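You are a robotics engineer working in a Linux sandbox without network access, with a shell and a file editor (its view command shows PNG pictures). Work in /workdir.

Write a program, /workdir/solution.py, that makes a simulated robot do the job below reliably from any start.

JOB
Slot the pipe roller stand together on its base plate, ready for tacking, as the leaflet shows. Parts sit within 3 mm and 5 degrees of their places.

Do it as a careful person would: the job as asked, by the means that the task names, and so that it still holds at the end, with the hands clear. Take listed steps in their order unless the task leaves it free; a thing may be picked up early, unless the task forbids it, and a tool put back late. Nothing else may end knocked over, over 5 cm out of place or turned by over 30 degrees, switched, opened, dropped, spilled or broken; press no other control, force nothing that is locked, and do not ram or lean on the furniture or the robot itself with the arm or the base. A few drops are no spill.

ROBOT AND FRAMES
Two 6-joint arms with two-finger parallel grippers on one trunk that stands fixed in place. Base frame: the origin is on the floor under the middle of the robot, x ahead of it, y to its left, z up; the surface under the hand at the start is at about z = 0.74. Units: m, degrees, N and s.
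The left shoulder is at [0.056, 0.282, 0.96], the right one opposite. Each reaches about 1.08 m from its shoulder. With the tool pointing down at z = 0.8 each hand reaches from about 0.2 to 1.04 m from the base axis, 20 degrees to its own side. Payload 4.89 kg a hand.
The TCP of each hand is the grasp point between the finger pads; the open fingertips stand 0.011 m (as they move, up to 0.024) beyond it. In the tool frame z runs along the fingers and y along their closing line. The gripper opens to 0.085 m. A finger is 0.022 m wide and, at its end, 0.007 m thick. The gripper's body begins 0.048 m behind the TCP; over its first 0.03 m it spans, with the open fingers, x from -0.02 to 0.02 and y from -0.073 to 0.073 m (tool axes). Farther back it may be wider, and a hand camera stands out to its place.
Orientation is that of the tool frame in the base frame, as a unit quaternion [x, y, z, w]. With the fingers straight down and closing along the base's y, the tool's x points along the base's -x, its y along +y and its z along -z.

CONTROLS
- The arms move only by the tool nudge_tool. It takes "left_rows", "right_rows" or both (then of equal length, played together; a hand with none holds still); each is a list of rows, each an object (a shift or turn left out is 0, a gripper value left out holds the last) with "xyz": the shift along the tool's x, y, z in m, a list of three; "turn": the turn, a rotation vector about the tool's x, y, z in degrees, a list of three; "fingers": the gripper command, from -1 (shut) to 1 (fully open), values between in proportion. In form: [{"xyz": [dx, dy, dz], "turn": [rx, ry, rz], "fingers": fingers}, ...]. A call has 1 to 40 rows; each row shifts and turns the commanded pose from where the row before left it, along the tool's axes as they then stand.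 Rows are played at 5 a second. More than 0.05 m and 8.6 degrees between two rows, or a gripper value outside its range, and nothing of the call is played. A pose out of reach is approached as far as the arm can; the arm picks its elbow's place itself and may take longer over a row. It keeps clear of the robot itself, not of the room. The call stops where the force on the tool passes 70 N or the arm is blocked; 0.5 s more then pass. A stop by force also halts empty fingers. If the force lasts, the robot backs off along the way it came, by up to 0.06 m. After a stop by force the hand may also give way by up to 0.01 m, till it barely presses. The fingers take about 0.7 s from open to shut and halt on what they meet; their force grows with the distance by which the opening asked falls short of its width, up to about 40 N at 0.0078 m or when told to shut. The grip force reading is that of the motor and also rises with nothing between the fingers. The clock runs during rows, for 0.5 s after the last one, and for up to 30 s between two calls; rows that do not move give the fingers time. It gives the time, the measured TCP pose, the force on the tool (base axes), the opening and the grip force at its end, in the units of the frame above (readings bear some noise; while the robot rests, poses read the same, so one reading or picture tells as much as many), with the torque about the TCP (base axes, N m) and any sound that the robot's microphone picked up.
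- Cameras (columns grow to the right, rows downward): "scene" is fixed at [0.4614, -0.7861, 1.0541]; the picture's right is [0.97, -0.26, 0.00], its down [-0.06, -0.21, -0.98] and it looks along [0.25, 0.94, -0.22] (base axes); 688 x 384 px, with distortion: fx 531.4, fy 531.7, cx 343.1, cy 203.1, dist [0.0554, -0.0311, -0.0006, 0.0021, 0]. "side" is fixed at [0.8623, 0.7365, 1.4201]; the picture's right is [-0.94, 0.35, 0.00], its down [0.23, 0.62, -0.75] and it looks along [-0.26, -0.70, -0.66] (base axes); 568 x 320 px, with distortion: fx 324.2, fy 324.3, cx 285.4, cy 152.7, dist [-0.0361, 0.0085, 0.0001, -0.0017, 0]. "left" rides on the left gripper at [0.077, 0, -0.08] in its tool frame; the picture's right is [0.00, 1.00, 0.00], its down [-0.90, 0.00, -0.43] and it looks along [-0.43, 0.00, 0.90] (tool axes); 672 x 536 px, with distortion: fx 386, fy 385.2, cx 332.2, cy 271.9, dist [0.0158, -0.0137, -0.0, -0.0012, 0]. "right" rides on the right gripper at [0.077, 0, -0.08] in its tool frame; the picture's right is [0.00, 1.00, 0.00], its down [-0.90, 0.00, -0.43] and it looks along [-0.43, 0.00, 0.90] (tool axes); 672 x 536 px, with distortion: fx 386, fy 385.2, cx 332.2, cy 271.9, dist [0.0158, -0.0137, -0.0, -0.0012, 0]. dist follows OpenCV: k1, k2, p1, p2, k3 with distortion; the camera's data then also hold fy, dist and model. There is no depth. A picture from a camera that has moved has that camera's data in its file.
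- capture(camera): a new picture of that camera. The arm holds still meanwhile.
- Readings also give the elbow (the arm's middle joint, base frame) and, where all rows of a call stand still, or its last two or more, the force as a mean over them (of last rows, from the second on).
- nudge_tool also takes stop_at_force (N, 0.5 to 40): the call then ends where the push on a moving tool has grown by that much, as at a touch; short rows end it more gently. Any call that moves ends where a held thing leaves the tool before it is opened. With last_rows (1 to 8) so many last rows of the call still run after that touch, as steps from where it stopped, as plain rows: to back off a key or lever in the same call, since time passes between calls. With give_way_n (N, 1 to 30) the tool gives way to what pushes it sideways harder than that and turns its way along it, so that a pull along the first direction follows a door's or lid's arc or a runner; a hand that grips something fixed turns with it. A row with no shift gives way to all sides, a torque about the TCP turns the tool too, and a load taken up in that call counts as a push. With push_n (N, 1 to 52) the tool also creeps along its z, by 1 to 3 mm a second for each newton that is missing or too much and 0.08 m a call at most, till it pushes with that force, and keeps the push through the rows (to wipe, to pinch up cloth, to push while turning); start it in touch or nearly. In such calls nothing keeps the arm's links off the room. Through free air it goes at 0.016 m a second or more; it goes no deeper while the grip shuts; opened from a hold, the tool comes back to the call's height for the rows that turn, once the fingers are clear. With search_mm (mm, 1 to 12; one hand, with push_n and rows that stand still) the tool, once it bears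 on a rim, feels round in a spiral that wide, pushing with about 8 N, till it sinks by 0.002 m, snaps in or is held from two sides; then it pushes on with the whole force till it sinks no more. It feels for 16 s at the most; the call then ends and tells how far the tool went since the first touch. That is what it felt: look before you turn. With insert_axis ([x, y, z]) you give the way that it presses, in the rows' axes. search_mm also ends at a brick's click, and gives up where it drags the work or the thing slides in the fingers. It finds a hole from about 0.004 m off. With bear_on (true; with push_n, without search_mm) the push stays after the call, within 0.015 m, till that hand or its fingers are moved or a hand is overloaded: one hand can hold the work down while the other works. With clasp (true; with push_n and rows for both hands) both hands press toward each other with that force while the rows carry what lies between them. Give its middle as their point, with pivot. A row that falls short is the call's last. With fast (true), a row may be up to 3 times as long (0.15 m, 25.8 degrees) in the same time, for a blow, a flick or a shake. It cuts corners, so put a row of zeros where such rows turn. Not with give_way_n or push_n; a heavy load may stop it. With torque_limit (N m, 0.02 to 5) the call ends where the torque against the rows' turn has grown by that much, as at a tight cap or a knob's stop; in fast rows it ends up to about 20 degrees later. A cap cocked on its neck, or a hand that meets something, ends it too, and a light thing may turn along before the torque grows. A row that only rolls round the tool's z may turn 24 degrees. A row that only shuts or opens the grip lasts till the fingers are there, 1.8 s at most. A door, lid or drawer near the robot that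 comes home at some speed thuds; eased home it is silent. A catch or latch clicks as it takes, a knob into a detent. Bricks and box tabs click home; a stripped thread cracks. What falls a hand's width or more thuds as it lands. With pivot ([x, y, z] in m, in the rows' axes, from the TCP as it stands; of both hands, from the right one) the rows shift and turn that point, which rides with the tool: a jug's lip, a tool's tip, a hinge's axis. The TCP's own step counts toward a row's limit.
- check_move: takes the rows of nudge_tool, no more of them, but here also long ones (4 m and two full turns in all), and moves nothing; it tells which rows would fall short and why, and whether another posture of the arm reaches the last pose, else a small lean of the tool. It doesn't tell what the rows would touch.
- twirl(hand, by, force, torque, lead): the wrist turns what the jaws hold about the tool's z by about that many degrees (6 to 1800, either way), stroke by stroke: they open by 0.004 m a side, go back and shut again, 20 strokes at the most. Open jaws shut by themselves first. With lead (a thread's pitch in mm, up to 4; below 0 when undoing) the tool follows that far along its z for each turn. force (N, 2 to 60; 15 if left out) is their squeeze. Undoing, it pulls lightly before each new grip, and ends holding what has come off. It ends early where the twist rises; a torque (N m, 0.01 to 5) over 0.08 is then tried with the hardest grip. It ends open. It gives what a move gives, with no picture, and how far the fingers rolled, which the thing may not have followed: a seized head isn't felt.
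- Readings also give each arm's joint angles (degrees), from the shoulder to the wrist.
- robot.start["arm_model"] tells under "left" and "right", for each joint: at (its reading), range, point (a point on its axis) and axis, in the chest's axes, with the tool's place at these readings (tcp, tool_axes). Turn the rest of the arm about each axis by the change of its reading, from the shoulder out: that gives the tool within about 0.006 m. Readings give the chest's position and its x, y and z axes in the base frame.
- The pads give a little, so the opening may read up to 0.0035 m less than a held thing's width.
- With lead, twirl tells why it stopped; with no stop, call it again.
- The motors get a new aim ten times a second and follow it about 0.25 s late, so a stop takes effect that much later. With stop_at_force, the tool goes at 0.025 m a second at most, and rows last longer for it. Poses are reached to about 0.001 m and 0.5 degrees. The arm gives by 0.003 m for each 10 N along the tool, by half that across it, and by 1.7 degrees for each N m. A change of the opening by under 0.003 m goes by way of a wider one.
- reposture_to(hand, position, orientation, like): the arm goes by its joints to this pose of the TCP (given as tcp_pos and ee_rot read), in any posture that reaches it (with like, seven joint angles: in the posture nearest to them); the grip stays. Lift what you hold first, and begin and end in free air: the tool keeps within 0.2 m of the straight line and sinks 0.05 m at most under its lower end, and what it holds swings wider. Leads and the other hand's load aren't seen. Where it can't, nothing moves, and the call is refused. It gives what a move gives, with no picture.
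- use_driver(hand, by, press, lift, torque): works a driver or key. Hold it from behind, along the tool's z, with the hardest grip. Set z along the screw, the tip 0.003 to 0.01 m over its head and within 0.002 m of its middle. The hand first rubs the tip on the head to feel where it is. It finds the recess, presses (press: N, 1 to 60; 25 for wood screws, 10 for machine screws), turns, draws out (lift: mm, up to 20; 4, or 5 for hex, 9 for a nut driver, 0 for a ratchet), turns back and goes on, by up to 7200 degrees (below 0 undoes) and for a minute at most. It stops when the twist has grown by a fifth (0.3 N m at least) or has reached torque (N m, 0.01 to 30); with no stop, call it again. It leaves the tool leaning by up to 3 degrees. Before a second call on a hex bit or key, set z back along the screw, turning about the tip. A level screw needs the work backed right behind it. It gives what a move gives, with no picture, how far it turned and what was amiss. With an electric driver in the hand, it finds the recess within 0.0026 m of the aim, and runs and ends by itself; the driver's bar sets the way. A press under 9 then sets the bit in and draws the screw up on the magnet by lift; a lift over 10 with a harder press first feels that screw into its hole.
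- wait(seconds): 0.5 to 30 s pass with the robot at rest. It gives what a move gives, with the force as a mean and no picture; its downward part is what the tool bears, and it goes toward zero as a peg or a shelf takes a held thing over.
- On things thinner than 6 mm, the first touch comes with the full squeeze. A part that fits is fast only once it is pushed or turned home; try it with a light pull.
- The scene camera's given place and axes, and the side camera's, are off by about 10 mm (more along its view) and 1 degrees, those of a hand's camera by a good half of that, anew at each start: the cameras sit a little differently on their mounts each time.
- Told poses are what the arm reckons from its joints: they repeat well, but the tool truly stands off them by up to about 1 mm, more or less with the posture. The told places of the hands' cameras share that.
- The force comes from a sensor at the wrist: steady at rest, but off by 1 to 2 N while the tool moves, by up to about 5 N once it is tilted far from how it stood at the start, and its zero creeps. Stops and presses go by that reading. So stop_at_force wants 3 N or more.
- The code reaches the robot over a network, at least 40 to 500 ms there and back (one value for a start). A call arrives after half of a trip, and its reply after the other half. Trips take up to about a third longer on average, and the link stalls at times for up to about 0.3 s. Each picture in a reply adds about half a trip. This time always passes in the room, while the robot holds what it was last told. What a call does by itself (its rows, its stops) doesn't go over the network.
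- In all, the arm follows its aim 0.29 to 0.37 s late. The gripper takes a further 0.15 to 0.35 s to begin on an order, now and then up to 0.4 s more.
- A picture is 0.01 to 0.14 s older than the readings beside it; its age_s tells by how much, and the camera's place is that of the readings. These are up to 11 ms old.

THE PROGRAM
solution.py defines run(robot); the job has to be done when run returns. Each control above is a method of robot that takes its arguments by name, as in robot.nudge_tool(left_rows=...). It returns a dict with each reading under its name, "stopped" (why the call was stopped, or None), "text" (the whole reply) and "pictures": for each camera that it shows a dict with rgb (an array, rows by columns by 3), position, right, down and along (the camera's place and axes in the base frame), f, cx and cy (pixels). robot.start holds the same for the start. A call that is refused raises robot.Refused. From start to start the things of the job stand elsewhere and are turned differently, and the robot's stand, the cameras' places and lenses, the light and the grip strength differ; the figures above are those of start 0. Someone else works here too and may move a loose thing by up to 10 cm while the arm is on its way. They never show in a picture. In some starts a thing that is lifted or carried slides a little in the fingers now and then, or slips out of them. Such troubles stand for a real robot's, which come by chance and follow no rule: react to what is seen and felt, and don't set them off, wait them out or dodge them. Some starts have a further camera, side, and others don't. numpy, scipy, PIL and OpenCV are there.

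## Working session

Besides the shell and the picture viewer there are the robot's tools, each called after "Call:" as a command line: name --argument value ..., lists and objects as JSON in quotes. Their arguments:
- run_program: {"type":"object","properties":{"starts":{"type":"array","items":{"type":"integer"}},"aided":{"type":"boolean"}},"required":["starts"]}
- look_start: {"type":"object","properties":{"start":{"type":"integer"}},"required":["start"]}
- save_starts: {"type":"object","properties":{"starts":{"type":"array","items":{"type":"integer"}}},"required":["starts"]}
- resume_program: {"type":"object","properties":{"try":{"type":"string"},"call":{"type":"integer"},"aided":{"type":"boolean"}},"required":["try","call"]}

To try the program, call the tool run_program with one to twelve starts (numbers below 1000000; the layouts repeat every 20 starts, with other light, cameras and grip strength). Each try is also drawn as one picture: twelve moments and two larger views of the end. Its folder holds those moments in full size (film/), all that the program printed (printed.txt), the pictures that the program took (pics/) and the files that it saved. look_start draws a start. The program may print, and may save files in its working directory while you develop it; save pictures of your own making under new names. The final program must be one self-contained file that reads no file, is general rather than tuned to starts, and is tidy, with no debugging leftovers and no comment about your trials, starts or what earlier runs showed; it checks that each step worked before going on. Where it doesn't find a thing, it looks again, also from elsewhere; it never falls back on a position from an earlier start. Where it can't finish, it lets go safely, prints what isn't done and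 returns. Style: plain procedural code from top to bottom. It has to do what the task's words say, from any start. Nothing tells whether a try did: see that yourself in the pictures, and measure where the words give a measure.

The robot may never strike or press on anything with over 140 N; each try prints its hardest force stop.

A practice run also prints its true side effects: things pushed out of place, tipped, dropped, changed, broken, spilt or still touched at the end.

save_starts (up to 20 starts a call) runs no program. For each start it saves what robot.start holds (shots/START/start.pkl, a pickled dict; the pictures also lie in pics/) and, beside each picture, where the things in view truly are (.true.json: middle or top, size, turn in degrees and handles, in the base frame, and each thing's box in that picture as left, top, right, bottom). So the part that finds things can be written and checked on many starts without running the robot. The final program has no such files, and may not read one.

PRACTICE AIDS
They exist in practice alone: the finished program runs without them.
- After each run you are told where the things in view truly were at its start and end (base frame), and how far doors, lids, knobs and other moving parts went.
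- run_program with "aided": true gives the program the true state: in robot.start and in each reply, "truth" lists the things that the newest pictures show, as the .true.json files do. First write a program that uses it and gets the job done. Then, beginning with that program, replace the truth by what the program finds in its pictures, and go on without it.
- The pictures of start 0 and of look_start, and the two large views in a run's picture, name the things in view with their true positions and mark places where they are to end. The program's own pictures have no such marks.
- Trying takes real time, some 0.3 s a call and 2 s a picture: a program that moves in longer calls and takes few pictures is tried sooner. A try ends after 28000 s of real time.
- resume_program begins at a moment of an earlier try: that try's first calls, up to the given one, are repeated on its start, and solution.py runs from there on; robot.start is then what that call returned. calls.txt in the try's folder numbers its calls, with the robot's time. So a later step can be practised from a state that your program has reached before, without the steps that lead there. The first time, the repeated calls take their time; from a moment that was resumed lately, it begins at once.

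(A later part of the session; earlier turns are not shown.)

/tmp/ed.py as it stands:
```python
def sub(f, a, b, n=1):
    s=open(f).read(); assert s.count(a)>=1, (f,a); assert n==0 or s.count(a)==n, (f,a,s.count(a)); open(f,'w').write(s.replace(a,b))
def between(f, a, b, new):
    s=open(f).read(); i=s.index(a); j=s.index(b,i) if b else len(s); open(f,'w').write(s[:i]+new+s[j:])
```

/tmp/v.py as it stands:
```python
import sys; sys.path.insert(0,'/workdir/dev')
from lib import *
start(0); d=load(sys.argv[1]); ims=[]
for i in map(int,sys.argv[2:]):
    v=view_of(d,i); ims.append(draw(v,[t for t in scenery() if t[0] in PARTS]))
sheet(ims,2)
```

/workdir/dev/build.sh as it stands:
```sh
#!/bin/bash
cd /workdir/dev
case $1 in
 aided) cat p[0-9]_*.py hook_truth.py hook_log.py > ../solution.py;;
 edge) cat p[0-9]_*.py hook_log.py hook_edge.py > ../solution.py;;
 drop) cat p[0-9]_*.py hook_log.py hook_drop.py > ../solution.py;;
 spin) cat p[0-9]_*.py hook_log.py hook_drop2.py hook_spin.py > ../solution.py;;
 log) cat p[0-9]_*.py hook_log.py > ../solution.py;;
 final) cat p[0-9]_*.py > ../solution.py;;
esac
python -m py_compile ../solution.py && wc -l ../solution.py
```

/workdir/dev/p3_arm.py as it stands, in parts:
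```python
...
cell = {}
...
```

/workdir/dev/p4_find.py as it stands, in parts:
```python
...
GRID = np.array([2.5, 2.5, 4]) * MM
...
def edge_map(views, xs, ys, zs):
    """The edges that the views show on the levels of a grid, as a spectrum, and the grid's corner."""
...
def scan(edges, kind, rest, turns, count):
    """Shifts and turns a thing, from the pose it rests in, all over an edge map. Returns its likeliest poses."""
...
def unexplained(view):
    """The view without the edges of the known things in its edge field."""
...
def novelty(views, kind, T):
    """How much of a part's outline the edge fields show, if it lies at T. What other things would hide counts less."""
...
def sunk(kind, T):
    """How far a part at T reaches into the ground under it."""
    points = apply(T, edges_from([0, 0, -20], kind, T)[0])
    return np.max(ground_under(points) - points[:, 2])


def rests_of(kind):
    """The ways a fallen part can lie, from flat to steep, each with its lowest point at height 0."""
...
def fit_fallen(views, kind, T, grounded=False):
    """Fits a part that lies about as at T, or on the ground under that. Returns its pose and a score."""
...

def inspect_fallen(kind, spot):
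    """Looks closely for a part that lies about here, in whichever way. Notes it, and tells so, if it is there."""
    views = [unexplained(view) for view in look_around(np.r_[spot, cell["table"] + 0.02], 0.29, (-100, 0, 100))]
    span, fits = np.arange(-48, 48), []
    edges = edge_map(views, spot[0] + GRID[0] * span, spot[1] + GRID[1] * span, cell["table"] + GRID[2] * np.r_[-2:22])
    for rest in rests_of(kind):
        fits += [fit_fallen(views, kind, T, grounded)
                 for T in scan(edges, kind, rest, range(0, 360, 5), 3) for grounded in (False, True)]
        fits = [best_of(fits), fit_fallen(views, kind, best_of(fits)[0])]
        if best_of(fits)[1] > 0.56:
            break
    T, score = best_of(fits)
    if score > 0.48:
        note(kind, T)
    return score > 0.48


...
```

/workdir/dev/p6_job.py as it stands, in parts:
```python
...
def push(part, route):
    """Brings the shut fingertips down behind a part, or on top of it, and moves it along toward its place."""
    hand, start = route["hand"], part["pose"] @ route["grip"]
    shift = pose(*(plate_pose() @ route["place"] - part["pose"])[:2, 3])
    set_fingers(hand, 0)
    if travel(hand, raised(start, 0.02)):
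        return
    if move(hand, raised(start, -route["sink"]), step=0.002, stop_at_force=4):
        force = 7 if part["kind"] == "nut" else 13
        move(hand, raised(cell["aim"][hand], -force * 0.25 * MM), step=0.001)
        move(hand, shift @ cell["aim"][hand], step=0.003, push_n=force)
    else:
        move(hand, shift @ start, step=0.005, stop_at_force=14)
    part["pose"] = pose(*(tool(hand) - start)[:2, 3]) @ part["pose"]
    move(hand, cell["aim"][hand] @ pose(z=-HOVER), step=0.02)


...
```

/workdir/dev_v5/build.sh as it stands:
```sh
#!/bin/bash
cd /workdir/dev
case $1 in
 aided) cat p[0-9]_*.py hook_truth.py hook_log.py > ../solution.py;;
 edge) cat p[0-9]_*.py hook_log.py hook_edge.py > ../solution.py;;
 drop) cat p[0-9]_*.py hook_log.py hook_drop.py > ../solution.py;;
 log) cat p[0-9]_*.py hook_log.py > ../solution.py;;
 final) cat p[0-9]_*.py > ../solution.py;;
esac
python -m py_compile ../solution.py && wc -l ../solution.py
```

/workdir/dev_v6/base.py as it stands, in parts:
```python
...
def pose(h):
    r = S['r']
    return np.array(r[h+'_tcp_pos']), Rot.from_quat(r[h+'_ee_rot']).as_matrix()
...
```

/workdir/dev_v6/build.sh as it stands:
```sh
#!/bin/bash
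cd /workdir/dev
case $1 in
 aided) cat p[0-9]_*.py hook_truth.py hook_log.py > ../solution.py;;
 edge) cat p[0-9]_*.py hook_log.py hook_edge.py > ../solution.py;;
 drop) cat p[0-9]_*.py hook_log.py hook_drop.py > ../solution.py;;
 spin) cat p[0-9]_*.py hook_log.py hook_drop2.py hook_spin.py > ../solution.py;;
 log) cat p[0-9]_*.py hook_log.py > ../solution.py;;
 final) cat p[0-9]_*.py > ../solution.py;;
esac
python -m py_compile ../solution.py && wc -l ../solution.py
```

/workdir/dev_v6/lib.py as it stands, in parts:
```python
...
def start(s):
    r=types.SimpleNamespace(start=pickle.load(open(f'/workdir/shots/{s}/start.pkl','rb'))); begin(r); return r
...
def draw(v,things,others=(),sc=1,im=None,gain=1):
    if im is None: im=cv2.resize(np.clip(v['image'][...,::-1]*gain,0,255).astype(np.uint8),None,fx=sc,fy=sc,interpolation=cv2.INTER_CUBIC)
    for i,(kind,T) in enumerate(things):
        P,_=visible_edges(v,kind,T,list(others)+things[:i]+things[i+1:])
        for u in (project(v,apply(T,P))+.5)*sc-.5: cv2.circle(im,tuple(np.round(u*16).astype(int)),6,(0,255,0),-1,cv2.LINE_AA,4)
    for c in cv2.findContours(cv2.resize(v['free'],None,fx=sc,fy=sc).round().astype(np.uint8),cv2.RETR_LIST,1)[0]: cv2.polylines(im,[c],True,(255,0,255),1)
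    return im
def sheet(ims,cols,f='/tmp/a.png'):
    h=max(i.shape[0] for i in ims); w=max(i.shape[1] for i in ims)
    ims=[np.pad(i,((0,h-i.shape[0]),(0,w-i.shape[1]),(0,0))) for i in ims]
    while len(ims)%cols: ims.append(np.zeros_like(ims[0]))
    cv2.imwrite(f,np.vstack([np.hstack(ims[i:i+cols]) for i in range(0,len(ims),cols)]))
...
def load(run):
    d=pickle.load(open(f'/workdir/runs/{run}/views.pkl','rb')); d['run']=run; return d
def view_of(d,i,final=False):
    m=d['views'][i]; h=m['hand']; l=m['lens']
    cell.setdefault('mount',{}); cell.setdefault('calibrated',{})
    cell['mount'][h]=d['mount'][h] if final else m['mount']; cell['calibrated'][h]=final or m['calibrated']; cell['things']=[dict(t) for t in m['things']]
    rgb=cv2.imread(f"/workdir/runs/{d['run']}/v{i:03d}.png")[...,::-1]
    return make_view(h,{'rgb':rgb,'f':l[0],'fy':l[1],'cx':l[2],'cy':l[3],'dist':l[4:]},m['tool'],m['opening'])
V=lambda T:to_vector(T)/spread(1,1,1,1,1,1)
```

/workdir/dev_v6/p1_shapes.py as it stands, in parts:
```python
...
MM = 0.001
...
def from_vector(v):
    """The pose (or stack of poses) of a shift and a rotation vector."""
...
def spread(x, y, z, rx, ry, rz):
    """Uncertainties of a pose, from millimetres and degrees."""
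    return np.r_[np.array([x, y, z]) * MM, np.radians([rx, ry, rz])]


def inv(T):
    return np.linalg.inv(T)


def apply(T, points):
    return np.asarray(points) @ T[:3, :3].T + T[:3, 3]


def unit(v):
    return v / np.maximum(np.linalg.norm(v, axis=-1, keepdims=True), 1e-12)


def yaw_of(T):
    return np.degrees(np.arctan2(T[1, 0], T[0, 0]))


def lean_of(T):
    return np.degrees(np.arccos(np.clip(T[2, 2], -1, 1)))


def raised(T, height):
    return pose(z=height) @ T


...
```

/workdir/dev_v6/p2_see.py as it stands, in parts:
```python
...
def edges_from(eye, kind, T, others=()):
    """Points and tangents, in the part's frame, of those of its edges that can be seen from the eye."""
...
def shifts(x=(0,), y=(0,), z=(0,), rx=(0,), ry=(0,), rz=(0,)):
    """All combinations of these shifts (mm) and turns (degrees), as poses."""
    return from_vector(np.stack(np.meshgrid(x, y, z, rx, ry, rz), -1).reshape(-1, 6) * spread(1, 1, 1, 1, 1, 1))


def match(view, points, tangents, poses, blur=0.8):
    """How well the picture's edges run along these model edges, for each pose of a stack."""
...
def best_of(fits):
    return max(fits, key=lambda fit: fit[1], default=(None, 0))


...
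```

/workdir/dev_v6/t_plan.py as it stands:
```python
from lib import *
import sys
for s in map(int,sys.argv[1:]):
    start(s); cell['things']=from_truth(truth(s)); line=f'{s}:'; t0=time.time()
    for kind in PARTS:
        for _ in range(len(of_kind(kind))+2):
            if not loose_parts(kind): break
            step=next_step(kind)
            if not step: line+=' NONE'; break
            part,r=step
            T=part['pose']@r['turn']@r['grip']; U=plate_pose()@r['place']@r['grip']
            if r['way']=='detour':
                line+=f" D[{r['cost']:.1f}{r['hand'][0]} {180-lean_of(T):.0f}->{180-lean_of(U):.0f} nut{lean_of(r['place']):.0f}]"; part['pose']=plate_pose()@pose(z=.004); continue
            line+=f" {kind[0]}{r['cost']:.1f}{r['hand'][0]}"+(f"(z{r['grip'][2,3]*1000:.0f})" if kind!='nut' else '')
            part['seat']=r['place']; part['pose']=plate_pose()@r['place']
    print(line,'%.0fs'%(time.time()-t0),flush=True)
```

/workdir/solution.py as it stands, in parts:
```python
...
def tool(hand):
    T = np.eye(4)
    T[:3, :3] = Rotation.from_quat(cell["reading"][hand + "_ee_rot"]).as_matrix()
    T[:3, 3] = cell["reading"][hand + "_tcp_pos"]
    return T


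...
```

```bash
cd /workdir/runs; grep -E "inspect_fallen" 021_start462/log.txt | sed -E 's/ +/ /g' | cut -c1-220 | head -8; python /tmp/v.py 021_start462 64 65 107 108
```

```text
 578.3 inspect_fallen cheek v64 spot [802.53 320.53] ==> False best 0.33 truth [([0.81, 0.282, 0.796], -88.0, 11), ([0.844, 0.4, 0.787], -90.0, 0)] [127.7s]
 626.9 inspect_fallen cheek v67 spot [ 530.16 -458. ] ==> False best 0.42 truth [([0.81, 0.282, 0.796], -88.0, 11), ([0.844, 0.4, 0.787], -90.0, 0)] [122.9s]
 673.6 inspect_fallen cheek v70 spot [ 530.1 -356.85] ==> False best 0.43 truth [([0.81, 0.282, 0.796], -88.0, 11), ([0.844, 0.4, 0.787], -90.0, 0)] [133.4s]
 790.6 inspect_fallen cheek v84 spot [802.53 320.53] ==> False best 0.31 truth [([0.81, 0.282, 0.796], -88.0, 11), ([0.844, 0.4, 0.787], -90.0, 0)] [169.8s]
 837.4 inspect_fallen cheek v87 spot [490.43 347.92] ==> False best 0.47 truth [([0.81, 0.282, 0.796], -88.0, 11), ([0.844, 0.4, 0.787], -90.0, 0)] [180.6s]
 886.0 inspect_fallen cheek v90 spot [ 530.06 -453.33] ==> False best 0.41 truth [([0.81, 0.282, 0.796], -88.0, 11), ([0.844, 0.4, 0.787], -90.0, 0)] [176.1s]
1054.2 inspect_fallen cheek v107 spot [802.53 320.53] ==> False best 0.32 truth [([0.81, 0.282, 0.796], -88.0, 11), ([0.751, 0.093, 0.778], 110.0, 0)] [173.5s]
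1101.1 inspect_fallen cheek v110 spot [1098.54 614.96] ==> False best 0.31 truth [([0.81, 0.282, 0.796], -88.0, 11), ([0.751, 0.093, 0.778], 110.0, 0)] [157.9s]
```

View /tmp/a.png

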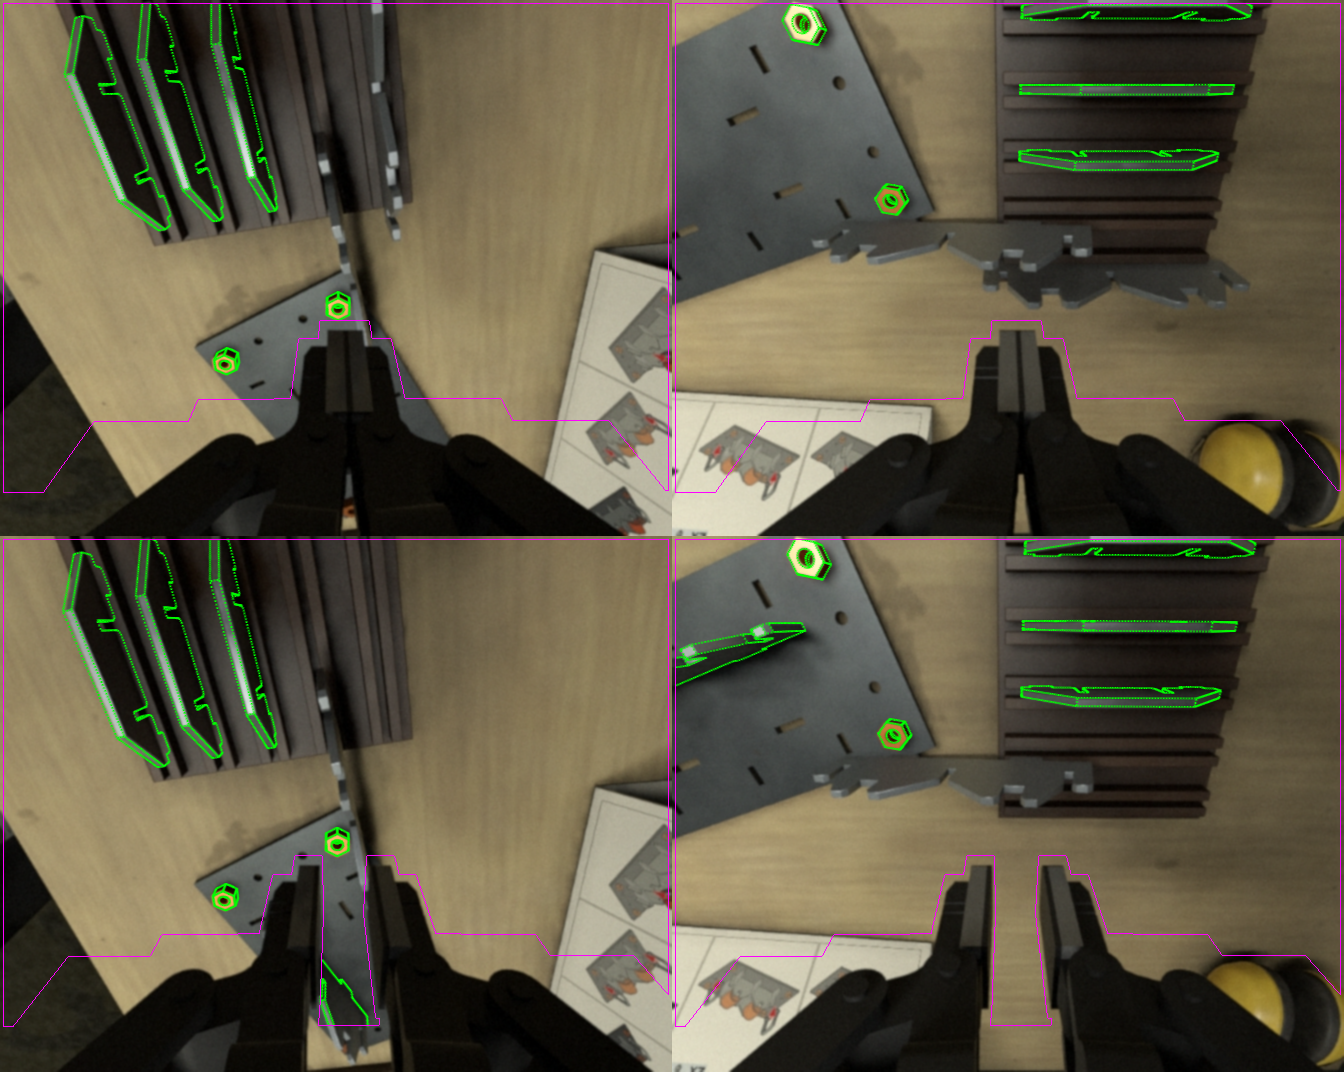

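```bash
cd /workdir/dev; cat > t_up.py <<'EOF'
from lib import *
start(0); d=load('021_start462')
for i0 in (64,107):
    views=[unexplained(view_of(d,i)) for i in range(i0,i0+3)]
    for p in (11,-11):
        T=pose(.81,.282,.796,-88,p)@pose(z=-.0305)
        U,s=fit_fallen(views,'cheek',T); print(i0,p,V(U),'score %.2f'%s,'nov %.2f'%novelty(views,'cheek',U))
    spot=np.array([.8025,.3205]); span=np.arange(-48,48)
    for top in (22,30):
      t0=time.time()
      edges = edge_map(views, spot[0] + GRID[0] * span, spot[1] + GRID[1] * span, cell["table"] + GRID[2] * np.r_[-2:top])
      for p in (0,11):
        rest=pose(pitch=p); rest=raised(rest,sunk('cheek',rest)-cell['table'])
        for T in scan(edges,'cheek',rest,range(0,360,5),4): print('  top',top,'pitch',p,T[:3,3]*1000,'%.0f'%yaw_of(T),'%.2f'%fit_fallen(views,'cheek',T)[1])
      print(time.time()-t0)
print([(k,round(lean_of(r))) for k,r in enumerate(rests_of('cheek'))], len(rests_of('cheek')))
EOF
python t_up.py; cat t_fall.py | head -40
```

```text
64 11 [810.38 289.45 765.33   8.57   8.79 -87.23] score 0.51 nov 0.39
64 -11 [810.95 274.78 770.52 -10.05 -10.35 -87.03] score 0.27 nov 0.19
  top 22 pitch 0 [822.5 303.  739. ] -85 0.22
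  top 22 pitch 0 [822.5 278.  739. ] -85 0.24
  top 22 pitch 0 [825. 253. 739.] 100 0.18
  top 22 pitch 0 [822.5 323.  739. ] 95 0.24
  top 22 pitch 11 [822.5  305.5  790.13] -85 0.27
  top 22 pitch 11 [822.5  288.   770.13] 95 0.25
  top 22 pitch 11 [820.   323.   790.13] -85 0.24
  top 22 pitch 11 [825.   268.   778.13] 95 0.25
2.7852423191070557
  top 30 pitch 0 [822.5 303.  739. ] -85 0.22
  top 30 pitch 0 [822.5 278.  739. ] -85 0.24
  top 30 pitch 0 [825. 253. 739.] 100 0.18
  top 30 pitch 0 [822.5 323.  739. ] 95 0.24
  top 30 pitch 11 [822.5  290.5  766.13] 95 0.25
  top 30 pitch 11 [822.5  310.5  750.13] -85 0.26
  top 30 pitch 11 [822.5  273.   866.13] 95 0.16
  top 30 pitch 11 [825.   253.   866.13] 95 0.16
3.2144505977630615
107 11 [810.7  289.04 765.02   8.37   8.54 -87.22] score 0.50 nov 0.38
107 -11 [811.3  274.96 769.28  -9.4   -9.8  -86.79] score 0.26 nov 0.18
  top 22 pitch 0 [822.5 278.  739. ] -85 0.23
  top 22 pitch 0 [822.5 305.5 739. ] -85 0.23
  top 22 pitch 0 [825. 253. 739.] 100 0.19
  top 22 pitch 0 [822.5 323.  783. ] -85 0.25
  top 22 pitch 11 [822.5  305.5  790.13] -85 0.26
  top 22 pitch 11 [822.5  288.   766.13] 95 0.24
  top 22 pitch 11 [825.   265.5  778.13] 95 0.24
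  top 22 pitch 11 [822.5  323.   786.13] -85 0.28
2.506619691848755
  top 30 pitch 0 [822.5 278.  739. ] -85 0.23
  top 30 pitch 0 [822.5 305.5 739. ] -85 0.23
  top 30 pitch 0 [825. 253. 739.] 100 0.19
  top 30 pitch 0 [822.5 323.  787. ] -85 0.25
  top 30 pitch 11 [825.   280.5  874.13] 95 0.20
  top 30 pitch 11 [825.   298.   750.13] 95 0.25
  top 30 pitch 11 [822.5  320.5  782.13] -85 0.28
  top 30 pitch 11 [825.   263.   866.13] 95 0.20
2.8611223697662354
[(0, 90), (1, 75), (2, 105), (3, 0), (4, 90), (5, 90), (6, 60), (7, 120), (8, 15), (9, 75), (10, 105), (11, 75), (12, 105), (13, 11), (14, 11), (15, 90), (16, 90), (17, 45), (18, 135), (19, 30), (20, 61), (21, 119), (22, 61), (23, 119), (24, 19), (25, 19), (26, 76), (27, 104), (28, 76), (29, 104), (30, 22), (31, 22), (32, 90), (33, 90), (34, 46), (35, 134), (36, 46), (37, 134), (38, 32), (39, 32), (40, 62), (41, 118), (42, 62), (43, 118), (44, 26), (45, 26), (46, 77), (47, 103), (48, 77), (49, 103), (50, 33), (51, 33), (52, 49), (53, 131), (54, 49), (55, 131), (56, 37), (57, 37), (58, 65), (59, 115), (60, 65), (61, 115), (62, 36), (63, 36), (64, 54), (65, 126), (66, 54), (67, 126), (68, 43), (69, 43)] 70
from cases import *
import sys
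cs=cases([f'013_start{s}' for s in range(200,208)])
seen=set()
import lib
for n,c in enumerate(cs):
    key=(c['run'],c['kind'],tuple((c['spot'][:2]/.08).round()))
    if key in seen: continue
    seen.add(key)
    if len(seen)%2!=int(sys.argv[1]): continue
    if len(sys.argv)>2 and c["kind"] not in sys.argv[2:]: continue
    if c['run'][-3:] in ('205','206') and c['kind'] in ('web',): continue
    start(0); vs=[view_of(c['d'],c['i']+k) for k in range(3)]; kind,spot=c['kind'],c['spot']; t0=time.time()
    near=[(np.round(np.array(t['centre'][:2])-spot[:2],2).tolist(),t['tilt']) for t in c['truth'] if np.abs(np.array(t['centre'][:2])-spot[:2]).max()<.12]
    if not near or (c["run"][-3:],c["i"]) in (("206",58),("206",360),("200",63),("207",76),("200",82)): continue
    lib.look_around=lambda *a:vs; res=[]; ff=fit_fallen
    def f2(*a):
        r=ff(*a); res.append(r); return r
    lib.fit_fallen=f2; ok=lib.inspect_fallen(kind,spot[:2])
    T,s=max(res,key=lambda f:f[1],default=(np.eye(4),0))
    err=min([np.linalg.norm((T@pose(z=c['off']))[:3,3]-t['centre']) for t in c['truth']],default=1)
    print(c['run'][-3:],c['i'],kind,'FOUND' if ok else '-----','n%.2f e%.1f l%.0f'%(s,err*1000,lean_of(T)),near,'%.0fs'%(time.time()-t0),flush=True)
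```

```bash
cd /workdir/dev; cat > /tmp/e4.py <<'EOF'
exec(open('/tmp/ed.py').read())
f='p4_find.py'
sub(f,'''def inspect_fallen(kind, spot):''','''def fit_standing(views, kind, spot):
    """Fits a part that has landed on its feet about here, turned much as it was when it was lost."""
    T = pose(*spot, cell["table"] + 7 * MM, yaw_of(cell["lost"]))
    poses = T @ shifts(x=range(-60, 61, 4), y=range(-48, 49, 3), z=range(0, 25, 4), ry=(-12, -6, 0, 6, 12),
                       rz=(-8, -4, 0, 4, 8))
    scores, fits = 0, []
    for view in views:
        points, tangents = edges_from(view["camera"][:3, 3], kind, T)
        sparse = slice(None, None, len(points) // 50 + 1)
        scores = scores + match(view, points[sparse], tangents[sparse], poses, 2)
    for _ in range(12):
        best = poses[scores.argmax()]
        fits.append(fit_fallen(views, kind, best))
        scores[np.linalg.norm(poses[:, :3, 3] - best[:3, 3], axis=1) < 9 * MM] = -1
    return best_of(fits)


def inspect_fallen(kind, spot):''')
sub(f,'''            break
    T, score = best_of(fits)
''','''            break
    else:
        fits.append(fit_standing(views, kind, spot))
    T, score = best_of(fits)
''')
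EOF
python /tmp/e4.py; cat > t_up.py <<'EOF'
from lib import *
import sys
start(0); d=load('021_start462'); cell['lost']=pose(.8,.32,.87,-90)
for i0,spot in ((64,(.8025,.3205)),(84,(.8025,.3205)),(107,(.8025,.3205)),(125,(.79,.27)),(67,(.53,-.458)),(87,(.49,.348)),(131,(.506,.303)))[int(sys.argv[1])::2]:
    views=[unexplained(view_of(d,i)) for i in range(i0,i0+3)]; t0=time.time()
    U,s=fit_standing(views,'cheek',spot); print(i0,V(U),'score %.2f'%s,'%.0fs'%(time.time()-t0))
EOF
python t_up.py 0 & python t_up.py 1; wait
```

```text
84 [821.02 321.01 760.3   10.79   9.42 -86.63] score 0.29 7s
125 [821.14 325.65 757.91   8.99   8.89 -86.07] score 0.27 7s
87 [507.59 376.17 754.71   0.63  -0.91 -90.09] score 0.44 8s
64 [819.24 282.06 758.87   3.58   3.95 -90.62] score 0.29 7s
107 [821.7  311.5  759.93   9.72   8.45 -86.24] score 0.28 7s
67 [ 509.42 -417.99  754.55   -5.08    5.17  -90.02] score 0.42 8s
131 [508.69 274.59 754.02  -1.55   1.69 -90.02] score 0.43 8s
```

```bash
cd /workdir/dev; cat > t_up.py <<'EOF'
from lib import *
start(0); d=load('021_start462')
views=[unexplained(view_of(d,i)) for i in range(107,110)]
Tt=from_vector(np.array([810.7,289.04,765.02,8.37,8.54,-87.22])*spread(1,1,1,1,1,1)); Tw=from_vector(np.array([821.7,311.5,759.93,9.72,8.45,-86.24])*spread(1,1,1,1,1,1))
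T0=pose(.8025,.3205,.747,-90)
print('rel',V(inv(T0)@Tt))
for blur in (1,2,3):
  for T in (Tt,Tw):
    print(blur,[(round(float(match(v,*edges_from(v['camera'][:3,3],'cheek',T0),T[None],blur)[0]),2),round(float(match(v,*edges_from(v['camera'][:3,3],'cheek',T),T[None],blur)[0]),2)) for v in views])
ims=[]
for v in views:
    im=draw(v,[('cheek',Tt)],gain=1.5); ims.append(im)
    ims.append(cv2.cvtColor((np.linalg.norm(v['field'],axis=2)*255).astype(np.uint8),cv2.COLOR_GRAY2BGR))
sheet([cv2.resize(i[60:400,100:600],None,fx=1.1,fy=1.1) for i in ims],2)
EOF
python t_up.py
```

```text
rel [31.46  8.2  18.02 -0.11 10.83  2.49]
1 [(0.2, 0.22), (0.36, 0.39), (0.4, 0.39)]
1 [(0.43, 0.45), (-0.01, 0.0), (0.39, 0.28)]
2 [(0.16, 0.17), (0.24, 0.26), (0.27, 0.26)]
2 [(0.4, 0.42), (-0.01, 0.0), (0.38, 0.29)]
3 [(0.13, 0.14), (0.17, 0.18), (0.18, 0.17)]
3 [(0.37, 0.38), (-0.01, 0.0), (0.37, 0.3)]
```

View /tmp/a.png

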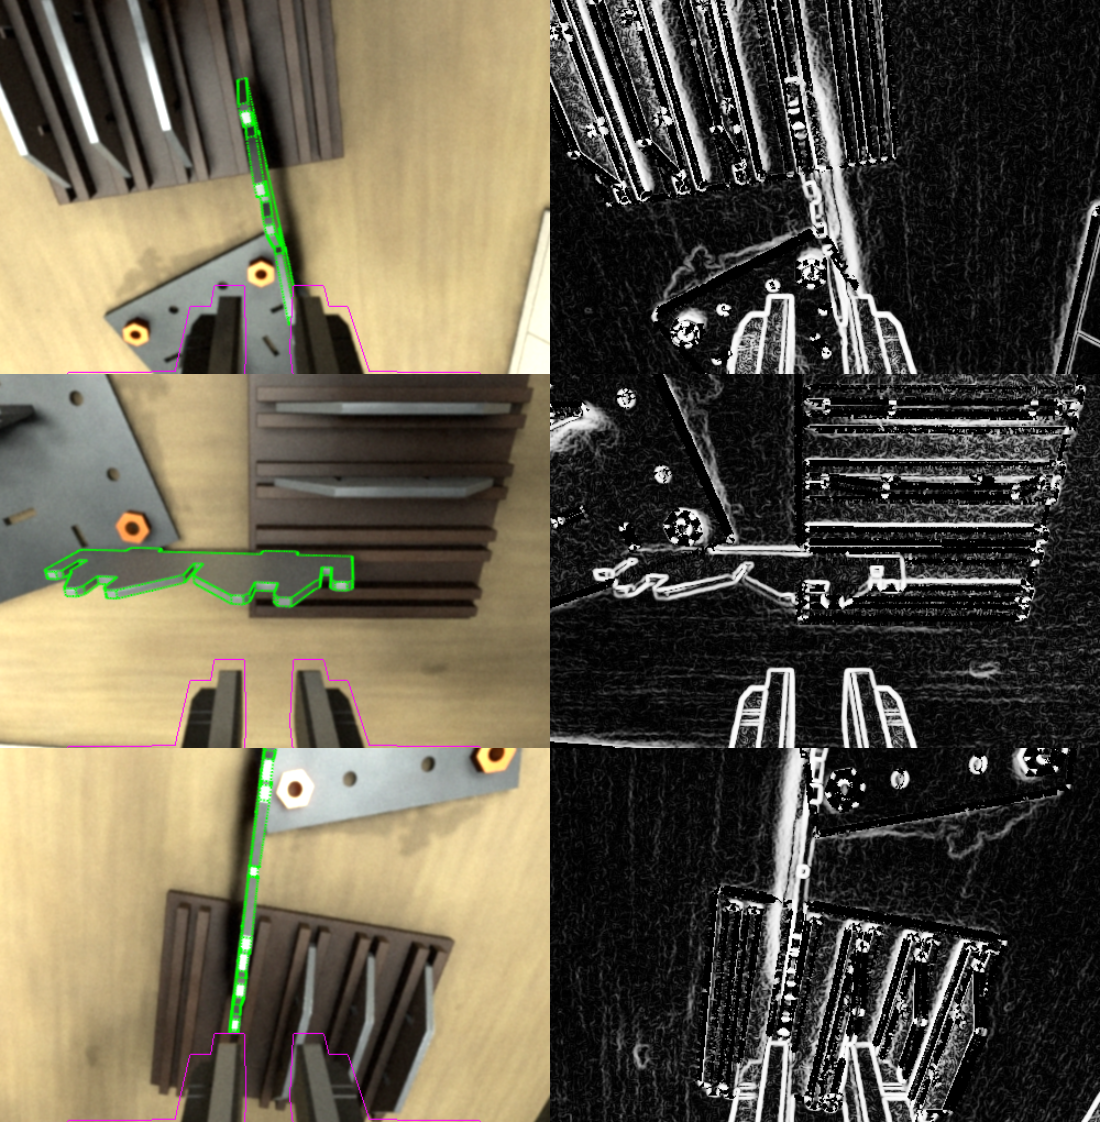

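```bash
cd /workdir/dev; cat > /tmp/e5.py <<'EOF'
exec(open('/tmp/ed.py').read())
f='p4_find.py'
sub(f,'''        points, tangents = edges_from(view["camera"][:3, 3], kind, T)
        sparse = slice(None, None, len(points) // 50 + 1)
        scores = scores + match(view, points[sparse], tangents[sparse], poses, 2)
''','''        points, tangents = edges_from(view["camera"][:3, 3], kind, T)
        sparse, face_on = slice(None, None, len(points) // 70 + 1), abs(unit((inv(T) @ view["camera"])[:3, 3])[1])
        scores = scores + (face_on + 0.05) * match(view, points[sparse], tangents[sparse], poses, 1.5)
''')
EOF
python /tmp/e5.py; cat > t_up.py <<'EOF'
from lib import *
import sys
start(0); d=load('021_start462'); cell['lost']=pose(.8,.32,.87,-90)
for i0,spot in ((64,(.8025,.3205)),(84,(.8025,.3205)),(107,(.8025,.3205)),(125,(.79,.27)),(67,(.53,-.458)),(87,(.49,.348)),(131,(.506,.303)),(90,(.53,-.453)),(113,(.483,.048)),(128,(.506,.372)))[int(sys.argv[1])::2]:
    views=[unexplained(view_of(d,i)) for i in range(i0,i0+3)]; t0=time.time()
    U,s=fit_standing(views,'cheek',spot); print(i0,V(U),'score %.2f'%s,'%.0fs'%(time.time()-t0))
EOF
python t_up.py 0 & python t_up.py 1; wait
```

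```text
84 [820.88 325.95 769.07   9.66   9.25 -85.8 ] score 0.28 8s
125 [811.94 289.11 765.31   7.99   9.17 -89.53] score 0.27 8s
87 [507.59 375.6  754.68   0.67  -0.88 -90.09] score 0.44 9s
90 [ 509.17 -425.26  754.56  -11.47   -1.68  -89.2 ] score 0.40 8s
128 [508.64 349.26 753.34  -1.47   1.57 -90.01] score 0.44 7s
64 [810.39 289.45 765.33   8.58   8.79 -87.23] score 0.51 9s
107 [819.99 330.68 762.83  11.3   11.32 -86.03] score 0.28 8s
67 [ 509.24 -422.76  754.32  -11.52   -1.24  -89.36] score 0.42 8s
131 [508.71 288.07 753.81  -1.64   1.58 -90.03] score 0.44 9s
113 [507.4   25.43 755.41   1.76  -2.4  -90.02] score 0.41 9s
```

```bash
cd /workdir/dev; cat > /tmp/e6.py <<'EOF'
exec(open('/tmp/ed.py').read())
f='p4_find.py'
between(f,'def fit_standing(','def inspect_fallen(','''def fit_standing(views, kind):
    """Fits a part that has landed on its feet near where it was lost, turned much as it was then."""
    T, fine = pose(*cell["lost"][:2, 3], cell["table"] + 7 * MM, yaw_of(cell["lost"])), (-2, 0, 2)
    eyes = [view["camera"][:3, 3] for view in views]
    edges, face_on = [edges_from(eye, kind, T) for eye in eyes], np.abs(unit(apply(inv(T), eyes))[:, 1])

    def rate(poses, weights, blur):
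        return sum(weight * match(view, points[::len(points) // 60 + 1], tangents[::len(points) // 60 + 1], poses, blur)
                   for view, (points, tangents), weight in zip(views, edges, weights))

    poses = T @ shifts(x=range(-60, 61, 4), y=range(-48, 49, 3), z=range(0, 25, 4), ry=range(-12, 13, 6),
                       rz=range(-8, 9, 4))
    poses = poses[np.argsort(-rate(poses, face_on ** 2, 2.5))[:400]]
    poses = (poses[:, None] @ shifts(x=fine, y=(-1, 0, 1), z=fine, ry=fine, rz=(-1.3, 0, 1.3))).reshape(-1, 4, 4)
    scores, fits = rate(poses, face_on + 0.2, 0.8), []
    for _ in range(8):
        best = poses[scores.argmax()]
        fits.append(fit_fallen(views, kind, best))
        scores[np.linalg.norm(poses[:, :3, 3] - best[:3, 3], axis=1) < 5 * MM] = -1
    return best_of(fits)


''')
sub(f,'''    else:
        fits.append(fit_standing(views, kind, spot))
''','''    if best_of(fits)[1] <= 0.56 and kind != "roller" and np.linalg.norm(spot - cell["lost"][:2, 3]) < 0.06:
        fits.append(fit_standing(views, kind))
''')
EOF
python /tmp/e6.py; awk 'length>120' p*.py; cat > t_up.py <<'EOF'
from lib import *
import sys
start(0); d=load('021_start462')
for i0,spot in ((64,(.8025,.3205)),(84,(.8025,.3205)),(107,(.8025,.3205)),(125,(.79,.27)),(143,(.8025,.3205)),(161,(.8025,.3205)))[int(sys.argv[1])::2]:
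    views=[unexplained(view_of(d,i)) for i in range(i0,i0+3)]; t0=time.time(); cell['lost']=pose(*spot,.87,-90)
    U,s=fit_standing(views,'cheek'); print(i0,V(U),'score %.2f'%s,'%.0fs'%(time.time()-t0))
EOF
python t_up.py 0 & python t_up.py 1; wait
```

```text
64 [810.39 289.45 765.33   8.58   8.79 -87.23] score 0.51 10s
107 [810.7  289.03 765.01   8.36   8.54 -87.22] score 0.51 9s
143 [810.46 289.08 765.09   8.5    8.59 -87.25] score 0.52 9s
84 [810.48 289.24 765.01   8.4    8.66 -87.27] score 0.50 9s
125 [810.34 288.97 765.21   8.4    8.49 -87.4 ] score 0.53 9s
161 [810.25 289.32 765.18   8.47   8.75 -87.22] score 0.50 10s
```

```bash
cd /workdir/dev; cat > /tmp/e7.py <<'EOF'
exec(open('/tmp/ed.py').read())
f='p6_job.py'
sub(f,'''    part["pose"] = pose(*(tool(hand) - start)[:2, 3]) @ part["pose"]
''','''    part["pose"] = pose(*(tool(hand) - start)[:2, 3] / 2) @ part["pose"]  # it may or may not have come along
''')
EOF
python /tmp/e7.py; awk 'length>120' p*.py; ./build.sh final; python t_plan.py 0 7 2>&1 | cut -c1-200; python - <<'EOF'
import ast,re
src=open('/workdir/solution.py').read(); t=ast.parse(src)
names=[n.name for n in t.body if isinstance(n,ast.FunctionDef)]+[x.id for n in t.body if isinstance(n,ast.Assign) for x in ast.walk(n.targets[0]) if isinstance(x,ast.Name)]
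print('unused',[n for n in names if len(re.findall(r'\b'+n+r'\b',src))<2]); print('dups',[n for n in set(names) if names.count(n)>1])
import builtins,symtable
def walk(s):
    for x in s.get_symbols():
        if x.is_global() and x.is_referenced() and x.get_name() not in names and not hasattr(builtins,x.get_name()): yield x.get_name()
    for c in s.get_children(): yield from walk(c)
print('other globals',set(walk(symtable.symtable(src,'s','exec'))))
EOF
grep -n "#" ../solution.py | cut -c1-150; cp -r /workdir/dev /workdir/dev_v7
```

```text
1658 ../solution.py
0: n1.7l n1.7r n1.7l n1.9l c0.5l(z42) c-0.2l(z42) w-0.0l(z40) w-0.0l(z40) w-0.0l(z40) r1.3r(z12) r1.5r(z12) h-0.3r(z61) h-0.3l(z61) 20s
7: n1.7r n1.8l n1.8l n1.8r c0.5l(z42) c-0.2l(z42) w0.0l(z40) w0.0l(z40) w0.0l(z40) r1.4r(z12) r1.4r(z12) h-0.2r(z61) h-0.2r(z61) 23s
unused []
dups []
other globals {'least_squares', 'cv2', 'i', 'side', 'product', 'np', 'fftn', 'y', 'x', 'linear_sum_assignment', 'Rotation', 'z', 'depth', 'step', 'ifftn', 'a'}
13:# ---------------------------------------------------------------- poses
72:# ---------------------------------------------------------------- the parts' shapes (drawn in mm)
148:# Every part's origin is on the level where it seats, with z up and y the way that the fingers close on it.
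174:# ---------------------------------------------------------------- fitting shapes to pictures
361:# ---------------------------------------------------------------- the arms
558:# ---------------------------------------------------------------- the hand cameras
608:# ---------------------------------------------------------------- finding things
613:# How far a thing may lie from where it is expected: standing as it should, or lying anyhow.
618:# How a nut can rest: in a hole, upright, tipped, on its side, upside down. Its lean, and its hexagon's middle (mm).
1070:# ---------------------------------------------------------------- choosing grips
1072:# In the leaflet's order. seats: on the plate. symmetry: the yaw after which a part looks the same.
1073:# width, approach, release: openings of the fingers. level, tips: the heights of the grip and of the fingertips.
1074:# clear: the height over its seat at which the part touches nothing. engaged: that under which its seat guides it.
1075:# All in mm and degrees.
1345:# ---------------------------------------------------------------- the job
1347:# How far a part may have slid in the fingers: as a rule, and at the worst.
1352:# The share of a thing's edges that a picture has to show.
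1363:    elif kind in ("cheek", "web"):  # seen edge-on, they show little of where they stand along their length
1455:    part["pose"] = pose(*(tool(hand) - start)[:2, 3] / 2) @ part["pose"]  # it may or may not have come along
1544:    if kind == "nut":  # turned or upside down, it shows nearly the same outline
```

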